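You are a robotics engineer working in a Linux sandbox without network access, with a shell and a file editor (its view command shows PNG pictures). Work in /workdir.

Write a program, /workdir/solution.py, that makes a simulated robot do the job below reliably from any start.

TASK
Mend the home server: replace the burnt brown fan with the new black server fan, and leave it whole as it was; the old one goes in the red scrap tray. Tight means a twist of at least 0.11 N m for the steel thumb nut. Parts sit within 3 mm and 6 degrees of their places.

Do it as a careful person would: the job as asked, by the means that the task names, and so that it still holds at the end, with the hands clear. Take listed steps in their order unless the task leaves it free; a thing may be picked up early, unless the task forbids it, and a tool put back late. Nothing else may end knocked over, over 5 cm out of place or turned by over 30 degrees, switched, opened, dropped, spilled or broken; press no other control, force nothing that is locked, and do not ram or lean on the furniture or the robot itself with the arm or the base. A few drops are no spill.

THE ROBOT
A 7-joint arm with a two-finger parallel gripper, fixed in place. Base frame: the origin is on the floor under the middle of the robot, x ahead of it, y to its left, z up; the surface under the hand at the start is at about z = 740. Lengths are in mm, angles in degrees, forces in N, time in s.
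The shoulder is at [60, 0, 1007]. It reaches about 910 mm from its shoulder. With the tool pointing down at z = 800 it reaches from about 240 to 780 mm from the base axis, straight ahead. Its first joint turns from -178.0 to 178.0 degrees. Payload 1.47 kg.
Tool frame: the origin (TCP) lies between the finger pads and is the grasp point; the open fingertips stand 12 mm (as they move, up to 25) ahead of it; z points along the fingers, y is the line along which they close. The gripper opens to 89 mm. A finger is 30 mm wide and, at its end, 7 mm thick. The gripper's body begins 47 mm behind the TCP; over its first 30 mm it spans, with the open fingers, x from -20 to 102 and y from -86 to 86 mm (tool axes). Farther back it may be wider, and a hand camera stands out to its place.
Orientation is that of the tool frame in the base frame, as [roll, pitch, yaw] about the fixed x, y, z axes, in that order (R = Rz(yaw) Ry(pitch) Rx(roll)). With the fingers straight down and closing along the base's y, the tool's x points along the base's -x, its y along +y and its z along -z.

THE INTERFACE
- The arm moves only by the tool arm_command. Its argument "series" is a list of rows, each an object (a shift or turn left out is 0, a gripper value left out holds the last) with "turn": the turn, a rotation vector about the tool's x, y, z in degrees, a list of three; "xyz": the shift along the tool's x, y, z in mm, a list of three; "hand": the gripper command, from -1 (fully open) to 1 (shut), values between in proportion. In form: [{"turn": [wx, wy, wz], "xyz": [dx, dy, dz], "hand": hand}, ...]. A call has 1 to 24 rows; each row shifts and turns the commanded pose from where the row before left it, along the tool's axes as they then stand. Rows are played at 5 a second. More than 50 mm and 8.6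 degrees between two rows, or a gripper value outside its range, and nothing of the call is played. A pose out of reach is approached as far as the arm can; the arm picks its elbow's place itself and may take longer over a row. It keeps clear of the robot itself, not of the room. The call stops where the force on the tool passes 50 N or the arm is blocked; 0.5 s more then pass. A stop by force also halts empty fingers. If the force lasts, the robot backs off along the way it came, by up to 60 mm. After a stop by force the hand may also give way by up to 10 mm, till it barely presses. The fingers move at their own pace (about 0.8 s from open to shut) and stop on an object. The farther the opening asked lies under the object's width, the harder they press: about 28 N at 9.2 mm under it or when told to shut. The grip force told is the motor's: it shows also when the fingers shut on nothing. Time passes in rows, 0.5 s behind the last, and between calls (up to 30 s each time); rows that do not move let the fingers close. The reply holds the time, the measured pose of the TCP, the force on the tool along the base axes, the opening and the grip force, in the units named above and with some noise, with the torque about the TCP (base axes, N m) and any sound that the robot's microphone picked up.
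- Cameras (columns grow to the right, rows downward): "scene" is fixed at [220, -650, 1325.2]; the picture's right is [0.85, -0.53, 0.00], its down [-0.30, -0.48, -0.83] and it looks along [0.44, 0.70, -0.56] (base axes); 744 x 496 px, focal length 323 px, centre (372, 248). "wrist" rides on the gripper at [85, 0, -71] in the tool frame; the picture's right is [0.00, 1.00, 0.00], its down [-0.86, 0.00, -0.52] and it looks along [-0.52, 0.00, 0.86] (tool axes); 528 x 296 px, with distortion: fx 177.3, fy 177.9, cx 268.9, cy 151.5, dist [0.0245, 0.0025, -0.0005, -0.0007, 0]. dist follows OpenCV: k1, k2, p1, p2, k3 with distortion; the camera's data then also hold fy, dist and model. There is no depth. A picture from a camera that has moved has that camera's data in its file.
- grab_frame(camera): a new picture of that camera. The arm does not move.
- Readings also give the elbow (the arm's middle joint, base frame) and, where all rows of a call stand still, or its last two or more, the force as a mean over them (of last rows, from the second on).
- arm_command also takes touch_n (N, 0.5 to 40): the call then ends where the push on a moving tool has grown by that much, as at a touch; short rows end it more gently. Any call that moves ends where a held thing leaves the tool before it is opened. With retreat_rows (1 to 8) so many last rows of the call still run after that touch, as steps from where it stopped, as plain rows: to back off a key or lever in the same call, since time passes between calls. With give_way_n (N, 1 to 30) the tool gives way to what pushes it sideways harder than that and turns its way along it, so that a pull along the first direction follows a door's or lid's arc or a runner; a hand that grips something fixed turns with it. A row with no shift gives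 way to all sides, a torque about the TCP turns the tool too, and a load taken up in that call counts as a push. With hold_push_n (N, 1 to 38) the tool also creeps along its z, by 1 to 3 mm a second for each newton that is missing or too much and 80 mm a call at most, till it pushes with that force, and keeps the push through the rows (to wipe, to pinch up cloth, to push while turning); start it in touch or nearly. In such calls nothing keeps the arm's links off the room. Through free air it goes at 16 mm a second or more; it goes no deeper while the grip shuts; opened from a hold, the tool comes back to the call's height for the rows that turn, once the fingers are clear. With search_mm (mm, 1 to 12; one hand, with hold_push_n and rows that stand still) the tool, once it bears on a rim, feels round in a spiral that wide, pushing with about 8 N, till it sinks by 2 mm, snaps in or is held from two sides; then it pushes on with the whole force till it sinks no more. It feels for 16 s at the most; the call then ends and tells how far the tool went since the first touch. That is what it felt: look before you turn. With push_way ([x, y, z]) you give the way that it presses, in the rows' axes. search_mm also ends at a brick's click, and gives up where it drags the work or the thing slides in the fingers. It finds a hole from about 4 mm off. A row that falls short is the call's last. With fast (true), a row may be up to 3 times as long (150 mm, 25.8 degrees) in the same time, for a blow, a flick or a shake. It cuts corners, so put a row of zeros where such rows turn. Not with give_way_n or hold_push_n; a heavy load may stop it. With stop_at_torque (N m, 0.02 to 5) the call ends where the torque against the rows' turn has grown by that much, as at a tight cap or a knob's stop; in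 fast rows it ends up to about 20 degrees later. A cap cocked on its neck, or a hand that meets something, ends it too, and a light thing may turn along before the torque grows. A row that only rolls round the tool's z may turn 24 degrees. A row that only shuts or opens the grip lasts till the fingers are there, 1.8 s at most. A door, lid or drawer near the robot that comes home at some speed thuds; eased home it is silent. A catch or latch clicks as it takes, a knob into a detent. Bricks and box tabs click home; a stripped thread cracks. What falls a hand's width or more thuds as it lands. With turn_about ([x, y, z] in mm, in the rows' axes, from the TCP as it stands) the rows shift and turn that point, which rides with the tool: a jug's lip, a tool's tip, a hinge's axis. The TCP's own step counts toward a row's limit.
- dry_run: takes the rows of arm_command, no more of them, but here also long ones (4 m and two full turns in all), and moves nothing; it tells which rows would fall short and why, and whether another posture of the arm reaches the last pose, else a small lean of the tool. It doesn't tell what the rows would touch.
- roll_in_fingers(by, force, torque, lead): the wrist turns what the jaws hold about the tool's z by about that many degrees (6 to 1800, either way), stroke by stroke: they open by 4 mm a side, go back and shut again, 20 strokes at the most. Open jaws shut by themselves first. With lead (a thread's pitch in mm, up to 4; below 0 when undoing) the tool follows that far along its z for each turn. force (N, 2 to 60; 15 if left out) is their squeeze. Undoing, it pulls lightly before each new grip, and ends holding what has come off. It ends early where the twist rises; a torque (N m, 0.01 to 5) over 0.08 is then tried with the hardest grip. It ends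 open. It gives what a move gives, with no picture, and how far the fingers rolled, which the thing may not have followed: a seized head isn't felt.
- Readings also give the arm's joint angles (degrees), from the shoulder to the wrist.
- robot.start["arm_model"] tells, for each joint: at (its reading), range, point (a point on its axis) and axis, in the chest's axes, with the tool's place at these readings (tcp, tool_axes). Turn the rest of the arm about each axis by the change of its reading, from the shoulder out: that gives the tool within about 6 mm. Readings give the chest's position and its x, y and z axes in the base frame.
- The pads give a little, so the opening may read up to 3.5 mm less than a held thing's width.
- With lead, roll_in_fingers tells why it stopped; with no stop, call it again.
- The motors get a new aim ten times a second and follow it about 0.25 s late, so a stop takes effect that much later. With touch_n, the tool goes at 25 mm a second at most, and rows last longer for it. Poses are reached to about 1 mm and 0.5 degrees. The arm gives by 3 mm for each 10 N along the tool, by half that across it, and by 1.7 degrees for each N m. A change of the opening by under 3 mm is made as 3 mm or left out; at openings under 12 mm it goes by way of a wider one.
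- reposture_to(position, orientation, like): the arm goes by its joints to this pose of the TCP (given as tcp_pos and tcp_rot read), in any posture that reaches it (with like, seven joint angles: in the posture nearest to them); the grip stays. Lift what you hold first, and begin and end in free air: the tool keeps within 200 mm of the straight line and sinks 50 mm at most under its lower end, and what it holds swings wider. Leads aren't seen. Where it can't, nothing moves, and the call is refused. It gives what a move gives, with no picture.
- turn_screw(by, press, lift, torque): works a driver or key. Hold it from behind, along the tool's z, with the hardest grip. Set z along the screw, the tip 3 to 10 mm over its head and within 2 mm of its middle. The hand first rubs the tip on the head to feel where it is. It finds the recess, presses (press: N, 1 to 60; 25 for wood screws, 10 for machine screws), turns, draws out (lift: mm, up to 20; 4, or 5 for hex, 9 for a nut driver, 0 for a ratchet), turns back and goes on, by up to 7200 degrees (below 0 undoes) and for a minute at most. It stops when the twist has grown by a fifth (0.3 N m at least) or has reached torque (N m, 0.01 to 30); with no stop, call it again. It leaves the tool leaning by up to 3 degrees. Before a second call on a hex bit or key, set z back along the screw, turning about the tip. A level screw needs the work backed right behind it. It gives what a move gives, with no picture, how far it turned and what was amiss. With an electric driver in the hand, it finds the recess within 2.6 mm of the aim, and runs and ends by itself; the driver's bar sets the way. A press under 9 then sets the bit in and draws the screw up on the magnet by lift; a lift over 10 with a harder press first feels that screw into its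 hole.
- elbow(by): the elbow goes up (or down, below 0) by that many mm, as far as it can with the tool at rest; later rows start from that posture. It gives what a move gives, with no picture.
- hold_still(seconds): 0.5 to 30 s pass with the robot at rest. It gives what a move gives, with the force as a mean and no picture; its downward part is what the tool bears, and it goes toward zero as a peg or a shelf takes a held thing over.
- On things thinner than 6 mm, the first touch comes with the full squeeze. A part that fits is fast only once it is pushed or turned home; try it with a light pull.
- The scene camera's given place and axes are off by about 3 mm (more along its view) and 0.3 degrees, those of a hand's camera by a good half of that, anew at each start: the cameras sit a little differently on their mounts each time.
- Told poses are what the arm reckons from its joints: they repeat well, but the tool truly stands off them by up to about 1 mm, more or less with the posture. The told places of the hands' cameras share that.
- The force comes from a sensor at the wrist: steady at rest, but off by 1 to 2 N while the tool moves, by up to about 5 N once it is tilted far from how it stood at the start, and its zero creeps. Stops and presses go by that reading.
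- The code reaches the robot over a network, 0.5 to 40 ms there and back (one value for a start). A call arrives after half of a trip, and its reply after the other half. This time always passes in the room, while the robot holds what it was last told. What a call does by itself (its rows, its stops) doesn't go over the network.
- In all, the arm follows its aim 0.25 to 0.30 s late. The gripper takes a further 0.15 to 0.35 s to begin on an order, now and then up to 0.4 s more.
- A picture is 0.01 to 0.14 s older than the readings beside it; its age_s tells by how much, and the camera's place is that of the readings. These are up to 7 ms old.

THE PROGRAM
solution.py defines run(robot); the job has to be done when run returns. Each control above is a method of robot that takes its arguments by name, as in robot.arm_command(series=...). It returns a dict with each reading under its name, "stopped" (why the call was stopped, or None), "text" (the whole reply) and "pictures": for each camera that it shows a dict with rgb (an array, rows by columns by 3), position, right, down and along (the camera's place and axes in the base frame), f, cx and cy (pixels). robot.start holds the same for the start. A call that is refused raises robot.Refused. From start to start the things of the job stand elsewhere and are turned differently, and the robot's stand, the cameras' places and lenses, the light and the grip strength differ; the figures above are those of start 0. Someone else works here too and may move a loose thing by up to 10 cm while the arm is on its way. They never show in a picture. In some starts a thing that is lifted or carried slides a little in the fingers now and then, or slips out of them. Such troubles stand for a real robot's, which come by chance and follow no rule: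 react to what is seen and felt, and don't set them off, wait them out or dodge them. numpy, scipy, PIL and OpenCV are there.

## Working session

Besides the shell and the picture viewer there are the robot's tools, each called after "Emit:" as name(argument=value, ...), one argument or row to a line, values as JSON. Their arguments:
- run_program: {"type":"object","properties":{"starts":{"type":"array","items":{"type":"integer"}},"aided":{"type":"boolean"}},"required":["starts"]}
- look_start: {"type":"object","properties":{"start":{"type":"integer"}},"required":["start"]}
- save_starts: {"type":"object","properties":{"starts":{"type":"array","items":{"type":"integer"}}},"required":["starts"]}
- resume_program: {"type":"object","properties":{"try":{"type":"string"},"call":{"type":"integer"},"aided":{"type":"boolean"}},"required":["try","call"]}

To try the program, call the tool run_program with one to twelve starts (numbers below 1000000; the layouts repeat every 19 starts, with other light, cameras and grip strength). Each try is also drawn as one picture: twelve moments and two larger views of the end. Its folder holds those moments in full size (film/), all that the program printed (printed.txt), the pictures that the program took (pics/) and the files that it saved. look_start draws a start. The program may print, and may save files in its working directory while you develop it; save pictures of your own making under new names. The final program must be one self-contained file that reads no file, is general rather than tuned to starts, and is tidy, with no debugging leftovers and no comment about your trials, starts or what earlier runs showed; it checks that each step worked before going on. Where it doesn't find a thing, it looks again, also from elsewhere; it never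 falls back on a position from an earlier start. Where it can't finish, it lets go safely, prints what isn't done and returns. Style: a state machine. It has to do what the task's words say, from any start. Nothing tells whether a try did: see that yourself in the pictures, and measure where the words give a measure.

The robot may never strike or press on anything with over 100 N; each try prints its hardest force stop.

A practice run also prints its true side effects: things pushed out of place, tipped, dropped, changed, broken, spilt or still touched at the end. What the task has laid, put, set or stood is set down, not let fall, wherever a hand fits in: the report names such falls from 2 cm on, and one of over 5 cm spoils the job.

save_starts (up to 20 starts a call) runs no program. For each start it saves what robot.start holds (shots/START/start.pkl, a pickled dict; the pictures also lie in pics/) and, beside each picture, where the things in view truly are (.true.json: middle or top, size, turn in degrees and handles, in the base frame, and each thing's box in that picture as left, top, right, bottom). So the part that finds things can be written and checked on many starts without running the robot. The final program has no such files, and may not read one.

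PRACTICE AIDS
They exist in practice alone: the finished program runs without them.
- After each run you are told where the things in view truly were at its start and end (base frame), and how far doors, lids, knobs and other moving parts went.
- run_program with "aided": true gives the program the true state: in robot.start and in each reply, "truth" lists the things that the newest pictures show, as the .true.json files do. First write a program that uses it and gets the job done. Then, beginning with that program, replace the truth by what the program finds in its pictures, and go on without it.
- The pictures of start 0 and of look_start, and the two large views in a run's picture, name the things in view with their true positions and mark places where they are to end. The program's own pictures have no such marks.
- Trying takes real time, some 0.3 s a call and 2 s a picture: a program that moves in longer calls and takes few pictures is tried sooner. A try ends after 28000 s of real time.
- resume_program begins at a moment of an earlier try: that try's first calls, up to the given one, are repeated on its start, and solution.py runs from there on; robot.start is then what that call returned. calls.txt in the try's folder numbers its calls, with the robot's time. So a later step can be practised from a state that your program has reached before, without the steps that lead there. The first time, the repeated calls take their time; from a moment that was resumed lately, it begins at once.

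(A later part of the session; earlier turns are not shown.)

Emit:
run_program(
  starts=[1024,1025,1026,1027,1028,1029,1030,1031,1032,1033,1034,1035],
)

```text
start 1024: the program ran to its end; ended at 708 s after 414 calls; force stops 0; side effects: none; picture: runs/038_start1024/film.png
truly, at the start (base frame, mm): open home server middle [382.0, 367.0, 770.0], turned -46.0 degrees; black server fan middle [332.0, 390.0, 765.0], turned -46.0 degrees; black server fan middle [609.0, 331.0, 760.0], turned -60.0 degrees; black server fan middle [404.0, 315.0, 765.0], turned -46.0 degrees; blue fan bar middle [368.0, 352.0, 793.0], turned -46.0 degrees; steel thumb nut middle [305.0, 417.0, 794.0], turned -46.0 degrees; steel thumb nut middle [430.0, 287.0, 794.0], turned -46.0 degrees; burnt brown fan middle [368.0, 352.0, 765.0], turned -46.0 degrees; red scrap tray top [179.0, 521.0, 744.0], turned -32.0 degrees
truly, at the end (base frame, mm): open home server middle [382.0, 366.0, 770.0], turned -46.0 degrees; black server fan middle [331.0, 389.0, 765.0], turned -46.0 degrees; black server fan middle [367.0, 352.0, 765.0], turned -46.0 degrees; black server fan middle [404.0, 314.0, 765.0], turned -46.0 degrees; blue fan bar middle [367.0, 352.0, 793.0], turned -46.0 degrees; steel thumb nut middle [305.0, 417.0, 794.0], turned -112.0 degrees; steel thumb nut middle [430.0, 287.0, 794.0], turned -51.0 degrees; burnt brown fan middle [178.0, 522.0, 764.0], turned -33.0 degrees; red scrap tray top [179.0, 521.0, 744.0], turned -32.0 degrees; server leaflet middle [608.0, 512.0, 883.0], turned -28.0 degrees; red scrap tray middle [179.0, 521.0, 754.0], turned -32.0 degrees
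Done: the new fan is in, the bar is clamped, and the burnt fan is in the tray.

start 1025: the program ran to its end; ended at 686 s after 409 calls; force stops 0; side effects: none; picture: runs/038_start1025/film.png
truly, at the start (base frame, mm): open home server middle [468.0, 292.0, 770.0], turned -60.0 degrees; black server fan middle [425.0, 326.0, 765.0], turned -60.0 degrees; black server fan middle [588.0, 138.0, 760.0], turned -138.0 degrees; black server fan middle [477.0, 236.0, 765.0], turned -60.0 degrees; blue fan bar middle [451.0, 281.0, 793.0], turned -60.0 degrees; steel thumb nut middle [406.0, 359.0, 794.0], turned -60.0 degrees; steel thumb nut middle [496.0, 203.0, 794.0], turned -60.0 degrees; burnt brown fan middle [451.0, 281.0, 765.0], turned -60.0 degrees; red scrap tray top [222.0, 548.0, 744.0], turned -43.0 degrees; server leaflet middle [586.0, 530.0, 883.0], turned -43.0 degrees
truly, at the end (base frame, mm): open home server middle [468.0, 291.0, 770.0], turned -60.0 degrees; black server fan middle [424.0, 325.0, 765.0], turned -60.0 degrees; black server fan middle [450.0, 281.0, 765.0], turned -60.0 degrees; black server fan middle [476.0, 235.0, 765.0], turned -60.0 degrees; blue fan bar middle [449.0, 280.0, 793.0], turned -60.0 degrees; steel thumb nut middle [405.0, 358.0, 794.0], turned -125.0 degrees; steel thumb nut middle [495.0, 202.0, 794.0], turned -60.0 degrees; burnt brown fan middle [221.0, 549.0, 764.0], turned -42.0 degrees; red scrap tray top [222.0, 548.0, 744.0], turned -43.0 degrees; server leaflet middle [586.0, 530.0, 883.0], turned -43.0 degrees
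Done: the new fan is in, the bar is clamped, and the burnt fan is in the tray.

start 1026: the program ran to its end; ended at 722 s after 424 calls; force stops 0; side effects: none; picture: runs/038_start1026/film.png
truly, at the start (base frame, mm): open home server middle [478.0, 477.0, 770.0], turned -50.0 degrees; black server fan middle [429.0, 504.0, 765.0], turned -50.0 degrees; black server fan middle [672.0, 375.0, 760.0], turned -120.0 degrees; black server fan middle [495.0, 424.0, 765.0], turned -50.0 degrees; blue fan bar middle [462.0, 464.0, 793.0], turned -50.0 degrees; steel thumb nut middle [404.0, 533.0, 794.0], turned -50.0 degrees; steel thumb nut middle [520.0, 395.0, 794.0], turned -50.0 degrees; burnt brown fan middle [462.0, 464.0, 765.0], turned -50.0 degrees
truly, at the end (base frame, mm): open home server middle [477.0, 477.0, 770.0], turned -50.0 degrees; black server fan middle [428.0, 503.0, 765.0], turned -50.0 degrees; black server fan middle [461.0, 464.0, 765.0], turned -50.0 degrees; black server fan middle [495.0, 424.0, 765.0], turned -50.0 degrees; blue fan bar middle [461.0, 464.0, 793.0], turned -50.0 degrees; steel thumb nut middle [404.0, 533.0, 794.0], turned -109.0 degrees; steel thumb nut middle [519.0, 394.0, 794.0], turned -43.0 degrees; burnt brown fan middle [238.0, 677.0, 764.0], turned -35.0 degrees; red scrap tray top [240.0, 676.0, 744.0], turned -34.0 degrees; server leaflet middle [555.0, 711.0, 883.0], turned -32.0 degrees
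shift: the fingers did not close on the new fan
Done: the new fan is in, the bar is clamped, and the burnt fan is in the tray.

start 1027: the program ran to its end; ended at 695 s after 414 calls; force stops 0; side effects: none; picture: runs/038_start1027/film.png
truly, at the start (base frame, mm): open home server middle [479.0, 385.0, 770.0], turned -48.0 degrees; black server fan middle [428.0, 410.0, 765.0], turned -48.0 degrees; black server fan middle [654.0, 124.0, 760.0], turned 28.0 degrees; black server fan middle [498.0, 333.0, 765.0], turned -48.0 degrees; blue fan bar middle [463.0, 371.0, 793.0], turned -48.0 degrees; steel thumb nut middle [403.0, 438.0, 794.0], turned -48.0 degrees; steel thumb nut middle [524.0, 305.0, 794.0], turned -48.0 degrees; burnt brown fan middle [463.0, 371.0, 765.0], turned -48.0 degrees; red scrap tray top [334.0, 572.0, 744.0], turned -54.0 degrees; red scrap tray middle [334.0, 572.0, 754.0], turned -54.0 degrees
truly, at the end (base frame, mm): open home server middle [478.0, 385.0, 770.0], turned -48.0 degrees; black server fan middle [428.0, 409.0, 765.0], turned -48.0 degrees; black server fan middle [463.0, 371.0, 765.0], turned -48.0 degrees; black server fan middle [498.0, 332.0, 765.0], turned -48.0 degrees; blue fan bar middle [462.0, 371.0, 793.0], turned -48.0 degrees; steel thumb nut middle [403.0, 438.0, 794.0], turned -104.0 degrees; steel thumb nut middle [523.0, 304.0, 794.0], turned -48.0 degrees; burnt brown fan middle [333.0, 574.0, 764.0], turned -55.0 degrees; red scrap tray top [334.0, 572.0, 744.0], turned -54.0 degrees; server leaflet middle [715.0, 439.0, 883.0], turned -54.0 degrees; red scrap tray middle [334.0, 572.0, 754.0], turned -54.0 degrees
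Done: the new fan is in, the bar is clamped, and the burnt fan is in the tray.

start 1028: the program ran to its end; ended at 716 s after 420 calls; force stops 0; side effects: none; picture: runs/038_start1028/film.png
truly, at the start (base frame, mm): open home server middle [544.0, 277.0, 770.0], turned -43.0 degrees; black server fan middle [492.0, 298.0, 765.0], turned -43.0 degrees; black server fan middle [726.0, 199.0, 760.0], turned 180.0 degrees; black server fan middle [568.0, 227.0, 765.0], turned -43.0 degrees; blue fan bar middle [530.0, 262.0, 793.0], turned -43.0 degrees; steel thumb nut middle [465.0, 324.0, 794.0], turned -43.0 degrees; steel thumb nut middle [596.0, 201.0, 794.0], turned -43.0 degrees; burnt brown fan middle [530.0, 262.0, 765.0], turned -43.0 degrees; red scrap tray top [316.0, 533.0, 744.0], turned -47.0 degrees
truly, at the end (base frame, mm): open home server middle [543.0, 277.0, 770.0], turned -44.0 degrees; black server fan middle [492.0, 298.0, 765.0], turned -44.0 degrees; black server fan middle [529.0, 262.0, 765.0], turned -43.0 degrees; black server fan middle [567.0, 226.0, 765.0], turned -43.0 degrees; blue fan bar middle [529.0, 262.0, 793.0], turned -44.0 degrees; steel thumb nut middle [464.0, 324.0, 794.0], turned -72.0 degrees; steel thumb nut middle [595.0, 200.0, 794.0], turned -24.0 degrees; burnt brown fan middle [316.0, 534.0, 764.0], turned -46.0 degrees; red scrap tray top [316.0, 533.0, 744.0], turned -47.0 degrees; server leaflet middle [596.0, 523.0, 883.0], turned -46.0 degrees
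Done: the new fan is in, the bar is clamped, and the burnt fan is in the tray.

start 1029: the program ran to its end; ended at 716 s after 415 calls; force stops 0; side effects: none; picture: runs/038_start1029/film.png
truly, at the start (base frame, mm): open home server middle [416.0, 437.0, 770.0], turned -10.0 degrees; black server fan middle [361.0, 427.0, 765.0], turned -10.0 degrees; black server fan middle [576.0, 253.0, 760.0], turned 168.0 degrees; black server fan middle [463.0, 408.0, 765.0], turned -10.0 degrees; blue fan bar middle [412.0, 417.0, 793.0], turned -10.0 degrees; steel thumb nut middle [323.0, 433.0, 794.0], turned -10.0 degrees; steel thumb nut middle [501.0, 401.0, 794.0], turned -10.0 degrees; burnt brown fan middle [412.0, 417.0, 765.0], turned -10.0 degrees; red scrap tray top [201.0, 574.0, 744.0], turned -31.0 degrees; red scrap tray middle [201.0, 574.0, 754.0], turned -31.0 degrees
truly, at the end (base frame, mm): open home server middle [415.0, 437.0, 770.0], turned -10.0 degrees; black server fan middle [360.0, 425.0, 765.0], turned -10.0 degrees; black server fan middle [412.0, 417.0, 765.0], turned -10.0 degrees; black server fan middle [463.0, 407.0, 765.0], turned -10.0 degrees; blue fan bar middle [412.0, 416.0, 793.0], turned -10.0 degrees; steel thumb nut middle [323.0, 432.0, 794.0], turned -54.0 degrees; steel thumb nut middle [500.0, 400.0, 794.0], turned 13.0 degrees; burnt brown fan middle [200.0, 575.0, 764.0], turned -30.0 degrees; red scrap tray top [201.0, 574.0, 744.0], turned -31.0 degrees; server leaflet middle [567.0, 623.0, 883.0], turned -31.0 degrees; red scrap tray middle [201.0, 574.0, 754.0], turned -31.0 degrees
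Done: the new fan is in, the bar is clamped, and the burnt fan is in the tray.

start 1030: the program ran to its end; ended at 709 s after 415 calls; force stops 0; side effects: none; picture: runs/038_start1030/film.png
truly, at the start (base frame, mm): open home server middle [519.0, 370.0, 770.0], turned -23.0 degrees; black server fan middle [463.0, 371.0, 765.0], turned -23.0 degrees; black server fan middle [641.0, 195.0, 760.0], turned 157.0 degrees; black server fan middle [559.0, 331.0, 765.0], turned -23.0 degrees; blue fan bar middle [511.0, 351.0, 793.0], turned -23.0 degrees; steel thumb nut middle [428.0, 386.0, 794.0], turned -23.0 degrees; steel thumb nut middle [594.0, 316.0, 794.0], turned -23.0 degrees; burnt brown fan middle [511.0, 351.0, 765.0], turned -23.0 degrees; red scrap tray top [356.0, 555.0, 744.0], turned -44.0 degrees; red scrap tray middle [356.0, 555.0, 754.0], turned -44.0 degrees
truly, at the end (base frame, mm): open home server middle [518.0, 370.0, 770.0], turned -23.0 degrees; black server fan middle [462.0, 371.0, 765.0], turned -23.0 degrees; black server fan middle [510.0, 351.0, 765.0], turned -23.0 degrees; black server fan middle [558.0, 330.0, 765.0], turned -23.0 degrees; blue fan bar middle [509.0, 351.0, 793.0], turned -23.0 degrees; steel thumb nut middle [427.0, 386.0, 794.0], turned -56.0 degrees; steel thumb nut middle [593.0, 316.0, 794.0], turned 18.0 degrees; burnt brown fan middle [355.0, 556.0, 764.0], turned -44.0 degrees; red scrap tray top [356.0, 555.0, 744.0], turned -44.0 degrees; server leaflet middle [641.0, 602.0, 883.0], turned -45.0 degrees; red scrap tray middle [356.0, 555.0, 754.0], turned -44.0 degrees
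Done: the new fan is in, the bar is clamped, and the burnt fan is in the tray.

start 1031: the program ran to its end; ended at 778 s after 434 calls; force stops 0; side effects: none; picture: runs/038_start1031/film.png
truly, at the start (base frame, mm): open home server middle [371.0, 491.0, 770.0], turned -56.0 degrees; black server fan middle [325.0, 523.0, 765.0], turned -56.0 degrees; black server fan middle [692.0, 397.0, 760.0], turned 25.0 degrees; black server fan middle [383.0, 437.0, 765.0], turned -56.0 degrees; blue fan bar middle [354.0, 480.0, 793.0], turned -56.0 degrees; steel thumb nut middle [304.0, 555.0, 794.0], turned -56.0 degrees; steel thumb nut middle [404.0, 405.0, 794.0], turned -56.0 degrees; burnt brown fan middle [354.0, 480.0, 765.0], turned -56.0 degrees; red scrap tray top [145.0, 670.0, 744.0], turned -36.0 degrees; red scrap tray middle [145.0, 670.0, 754.0], turned -36.0 degrees
truly, at the end (base frame, mm): open home server middle [371.0, 490.0, 770.0], turned -56.0 degrees; black server fan middle [325.0, 522.0, 765.0], turned -56.0 degrees; black server fan middle [354.0, 479.0, 765.0], turned -56.0 degrees; black server fan middle [382.0, 436.0, 765.0], turned -56.0 degrees; blue fan bar middle [353.0, 479.0, 793.0], turned -57.0 degrees; steel thumb nut middle [304.0, 554.0, 794.0], turned -131.0 degrees; steel thumb nut middle [403.0, 404.0, 794.0], turned -73.0 degrees; burnt brown fan middle [144.0, 670.0, 764.0], turned -35.0 degrees; red scrap tray top [145.0, 670.0, 744.0], turned -36.0 degrees; server leaflet middle [520.0, 690.0, 883.0], turned -37.0 degrees; red scrap tray middle [145.0, 670.0, 754.0], turned -36.0 degrees
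Done: the new fan is in, the bar is clamped, and the burnt fan is in the tray.

start 1032: the program ran to its end; ended at 828 s after 480 calls; force stops 0; side effects: none; picture: runs/038_start1032/film.png
truly, at the start (base frame, mm): open home server middle [378.0, 603.0, 770.0], turned -44.0 degrees; black server fan middle [326.0, 624.0, 765.0], turned -44.0 degrees; black server fan middle [544.0, 491.0, 760.0], turned 13.0 degrees; black server fan middle [401.0, 552.0, 765.0], turned -44.0 degrees; blue fan bar middle [363.0, 588.0, 793.0], turned -44.0 degrees; steel thumb nut middle [299.0, 651.0, 794.0], turned -44.0 degrees; steel thumb nut middle [428.0, 525.0, 794.0], turned -44.0 degrees; burnt brown fan middle [363.0, 588.0, 765.0], turned -44.0 degrees; red scrap tray top [192.0, 744.0, 744.0], turned -35.0 degrees; red scrap tray middle [192.0, 744.0, 754.0], turned -35.0 degrees
truly, at the end (base frame, mm): open home server middle [377.0, 602.0, 770.0], turned -44.0 degrees; black server fan middle [326.0, 623.0, 765.0], turned -44.0 degrees; black server fan middle [364.0, 587.0, 765.0], turned -44.0 degrees; black server fan middle [400.0, 551.0, 765.0], turned -44.0 degrees; blue fan bar middle [363.0, 587.0, 793.0], turned -44.0 degrees; steel thumb nut middle [298.0, 650.0, 794.0], turned 81.0 degrees; steel thumb nut middle [428.0, 525.0, 794.0], turned -33.0 degrees; burnt brown fan middle [193.0, 735.0, 764.0], turned -125.0 degrees; red scrap tray top [192.0, 744.0, 744.0], turned -35.0 degrees; server leaflet middle [526.0, 776.0, 883.0], turned -33.0 degrees; red scrap tray middle [192.0, 744.0, 754.0], turned -35.0 degrees
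fetch: the bar slipped
Done: the new fan is in, the bar is clamped, and the burnt fan is in the tray.

start 1033: the program ran to its end; ended at 713 s after 416 calls; force stops 0; side effects: none; picture: runs/038_start1033/film.png
truly, at the start (base frame, mm): open home server middle [479.0, 410.0, 770.0], turned -31.0 degrees; black server fan middle [424.0, 419.0, 765.0], turned -31.0 degrees; black server fan middle [601.0, 215.0, 760.0], turned -12.0 degrees; black server fan middle [513.0, 365.0, 765.0], turned -31.0 degrees; blue fan bar middle [469.0, 392.0, 793.0], turned -31.0 degrees; steel thumb nut middle [392.0, 438.0, 794.0], turned -31.0 degrees; steel thumb nut middle [546.0, 346.0, 794.0], turned -31.0 degrees; burnt brown fan middle [469.0, 392.0, 765.0], turned -31.0 degrees; red scrap tray top [263.0, 581.0, 744.0], turned -37.0 degrees
truly, at the end (base frame, mm): open home server middle [479.0, 409.0, 770.0], turned -31.0 degrees; black server fan middle [424.0, 418.0, 765.0], turned -31.0 degrees; black server fan middle [469.0, 392.0, 765.0], turned -31.0 degrees; black server fan middle [513.0, 364.0, 765.0], turned -31.0 degrees; blue fan bar middle [469.0, 391.0, 793.0], turned -31.0 degrees; steel thumb nut middle [391.0, 438.0, 794.0], turned -124.0 degrees; steel thumb nut middle [546.0, 345.0, 794.0], turned -14.0 degrees; burnt brown fan middle [262.0, 583.0, 764.0], turned -37.0 degrees; red scrap tray top [263.0, 581.0, 744.0], turned -37.0 degrees; server leaflet middle [676.0, 550.0, 883.0], turned -36.0 degrees; red scrap tray middle [263.0, 581.0, 754.0], turned -37.0 degrees
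park: the left nut slipped
Done: the new fan is in, the bar is clamped, and the burnt fan is in the tray.

start 1034: the program ran to its end; ended at 934 s after 518 calls; force stops 0; side effects: none; picture: runs/038_start1034/film.png
truly, at the start (base frame, mm): open home server middle [587.0, 266.0, 770.0], turned -54.0 degrees; black server fan middle [539.0, 296.0, 765.0], turned -54.0 degrees; black server fan middle [821.0, 119.0, 760.0], turned -96.0 degrees; black server fan middle [601.0, 212.0, 765.0], turned -54.0 degrees; blue fan bar middle [570.0, 254.0, 793.0], turned -54.0 degrees; steel thumb nut middle [517.0, 327.0, 794.0], turned -54.0 degrees; steel thumb nut middle [623.0, 182.0, 794.0], turned -54.0 degrees; burnt brown fan middle [570.0, 254.0, 765.0], turned -54.0 degrees; red scrap tray top [436.0, 493.0, 744.0], turned -52.0 degrees; red scrap tray middle [436.0, 493.0, 754.0], turned -52.0 degrees
truly, at the end (base frame, mm): open home server middle [586.0, 266.0, 770.0], turned -54.0 degrees; black server fan middle [538.0, 296.0, 765.0], turned -53.0 degrees; black server fan middle [570.0, 254.0, 765.0], turned -54.0 degrees; black server fan middle [600.0, 212.0, 765.0], turned -53.0 degrees; blue fan bar middle [569.0, 253.0, 793.0], turned -54.0 degrees; steel thumb nut middle [516.0, 326.0, 794.0], turned -102.0 degrees; steel thumb nut middle [623.0, 182.0, 794.0], turned -46.0 degrees; burnt brown fan middle [435.0, 493.0, 764.0], turned -51.0 degrees; red scrap tray top [436.0, 493.0, 744.0], turned -52.0 degrees; server leaflet middle [745.0, 428.0, 883.0], turned -51.0 degrees; red scrap tray middle [436.0, 493.0, 754.0], turned -52.0 degrees
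fit_fan: the new fan slipped
shift: the new fan slipped
Done: the new fan is in, the bar is clamped, and the burnt fan is in the tray.

start 1035: the program ran to its end; ended at 692 s after 412 calls; force stops 0; side effects: none; picture: runs/038_start1035/film.png
truly, at the start (base frame, mm): open home server middle [498.0, 390.0, 770.0], turned -41.0 degrees; black server fan middle [445.0, 408.0, 765.0], turned -41.0 degrees; black server fan middle [623.0, 179.0, 760.0], turned 41.0 degrees; black server fan middle [524.0, 340.0, 765.0], turned -41.0 degrees; blue fan bar middle [484.0, 374.0, 793.0], turned -41.0 degrees; steel thumb nut middle [416.0, 433.0, 794.0], turned -41.0 degrees; steel thumb nut middle [552.0, 315.0, 794.0], turned -41.0 degrees; burnt brown fan middle [484.0, 374.0, 765.0], turned -41.0 degrees; red scrap tray top [307.0, 601.0, 744.0], turned -47.0 degrees; red scrap tray middle [307.0, 601.0, 754.0], turned -47.0 degrees
truly, at the end (base frame, mm): open home server middle [497.0, 389.0, 770.0], turned -41.0 degrees; black server fan middle [444.0, 408.0, 765.0], turned -41.0 degrees; black server fan middle [484.0, 374.0, 765.0], turned -41.0 degrees; black server fan middle [523.0, 340.0, 765.0], turned -41.0 degrees; blue fan bar middle [483.0, 374.0, 793.0], turned -41.0 degrees; steel thumb nut middle [416.0, 433.0, 794.0], turned -99.0 degrees; steel thumb nut middle [552.0, 315.0, 794.0], turned -27.0 degrees; burnt brown fan middle [306.0, 602.0, 764.0], turned -46.0 degrees; red scrap tray top [307.0, 601.0, 744.0], turned -47.0 degrees; server leaflet middle [648.0, 564.0, 883.0], turned -48.0 degrees; red scrap tray middle [307.0, 601.0, 754.0], turned -47.0 degrees
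Done: the new fan is in, the bar is clamped, and the burnt fan is in the tray.
```

View /workdir/runs/038_start1034/film.png

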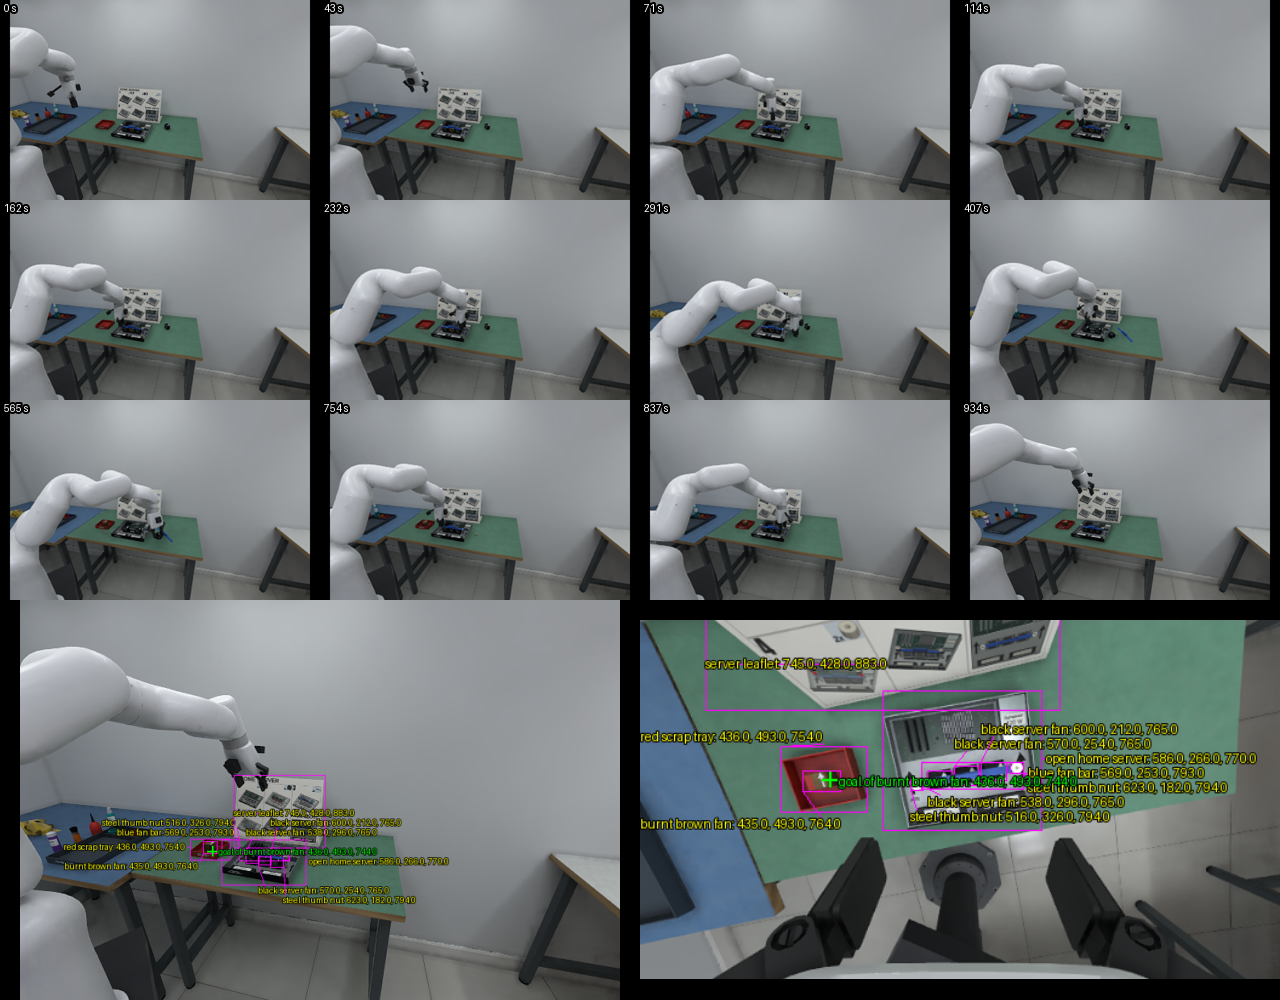

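View /workdir/runs/038_start1032/film.png

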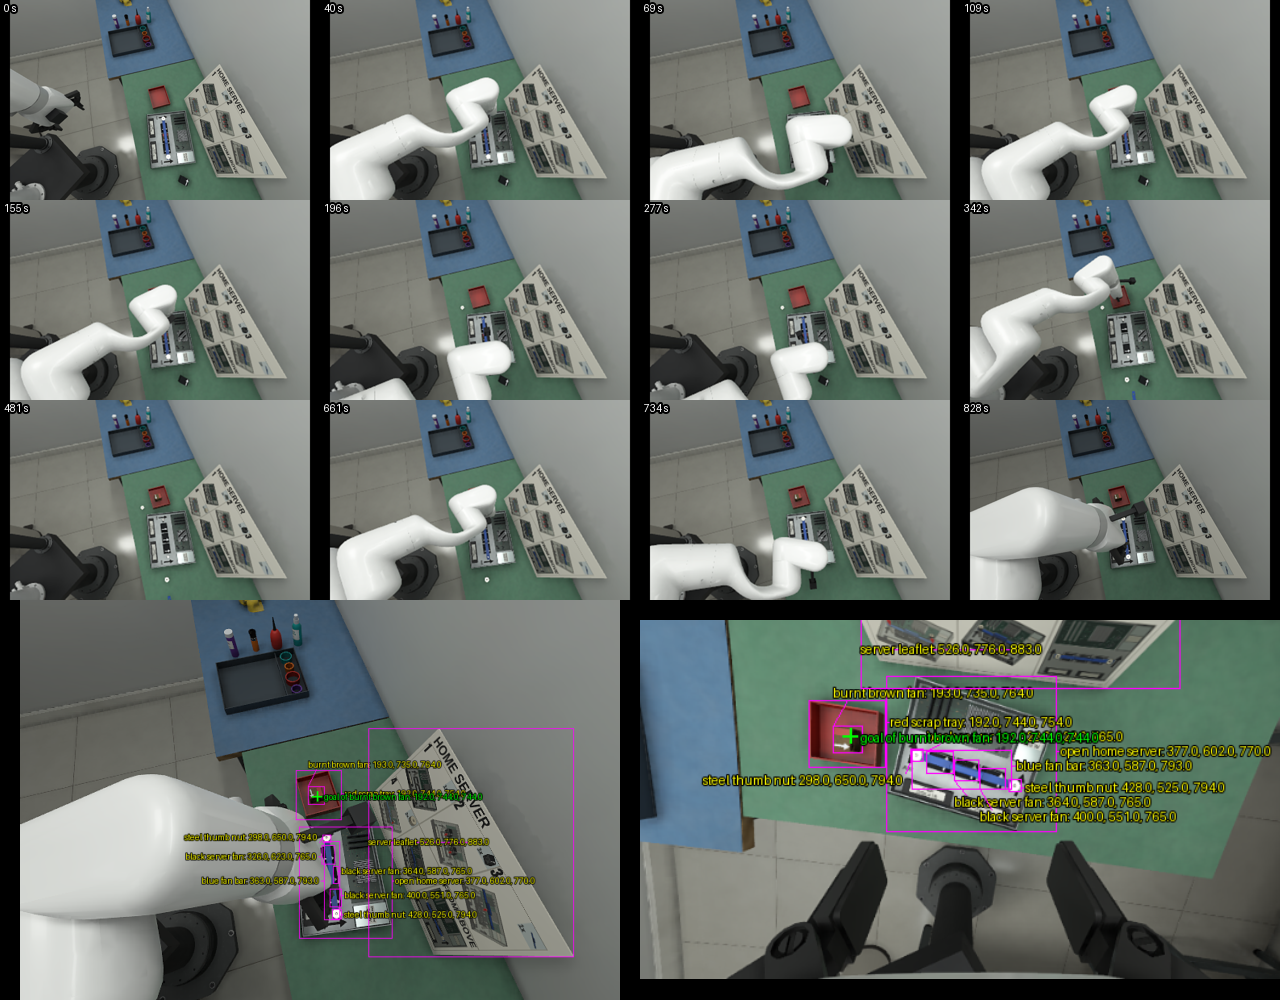

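View /workdir/runs/038_start1033/film.png

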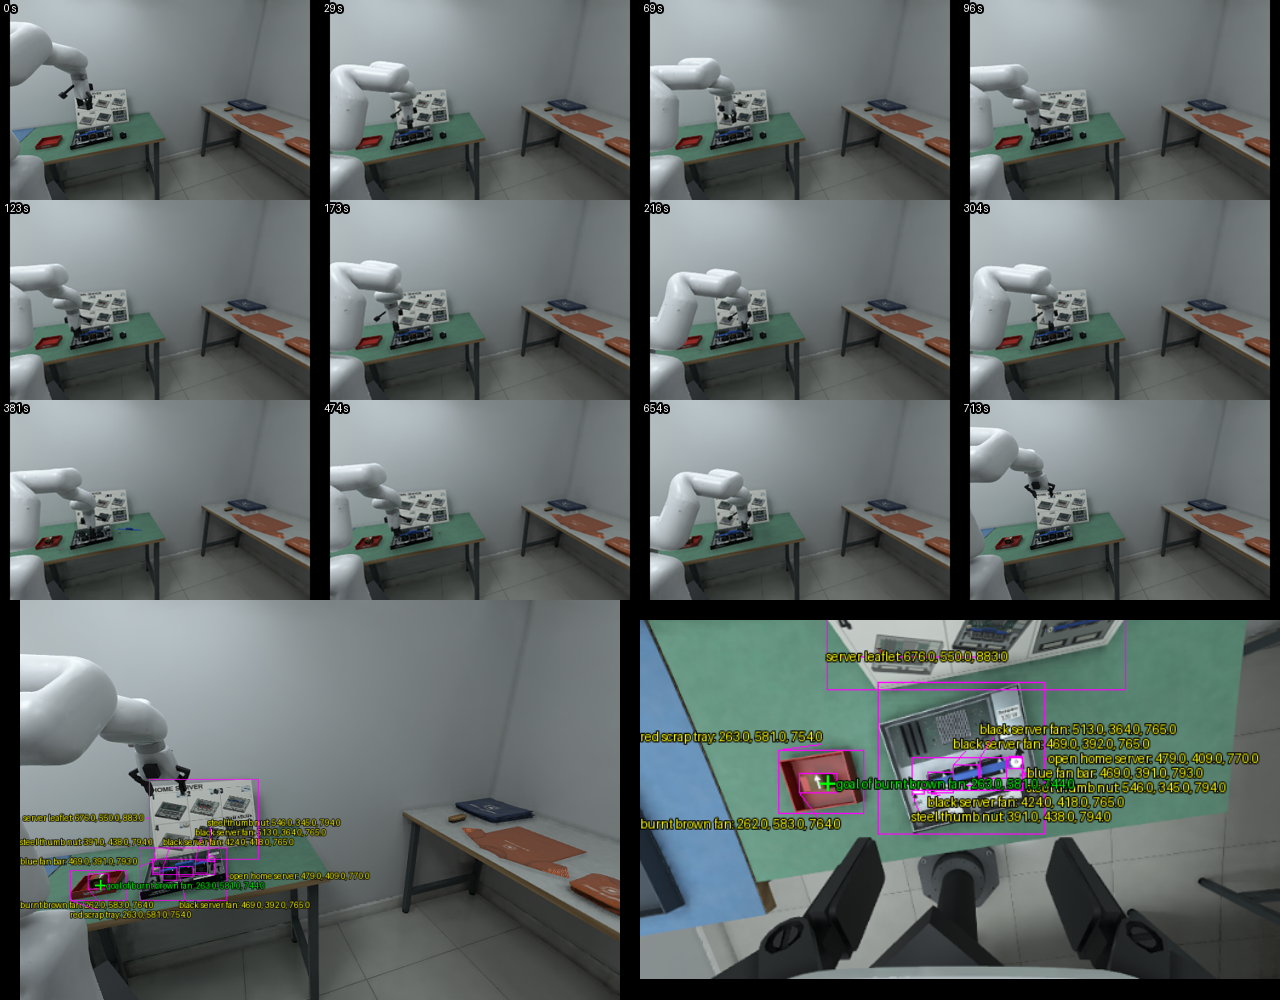

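```bash
cd /workdir && ls runs/038_start1032 && tail -25 runs/038_start1032/calls.txt | cut -c1-200
```

```text
calls.txt
film
film.png
pics
printed.txt
solution.py
456 779.0 s arm_command
457 781.4 s arm_command
458 782.5 s arm_command
459 784.9 s arm_command
460 786.8 s arm_command
461 789.1 s arm_command
462 790.5 s arm_command
463 792.8 s arm_command
464 794.6 s arm_command
465 797.6 s arm_command
466 798.5 s arm_command
467 799.9 s arm_command
468 801.0 s arm_command
469 807.8 s arm_command
470 808.9 s arm_command
471 810.3 s arm_command
472 813.8 s arm_command
473 815.2 s arm_command
474 816.3 s arm_command
475 817.3 s arm_command
476 820.3 s arm_command
477 821.4 s arm_command
478 824.1 s arm_command
479 824.1 s grab_frame
480 827.6 s arm_command
```

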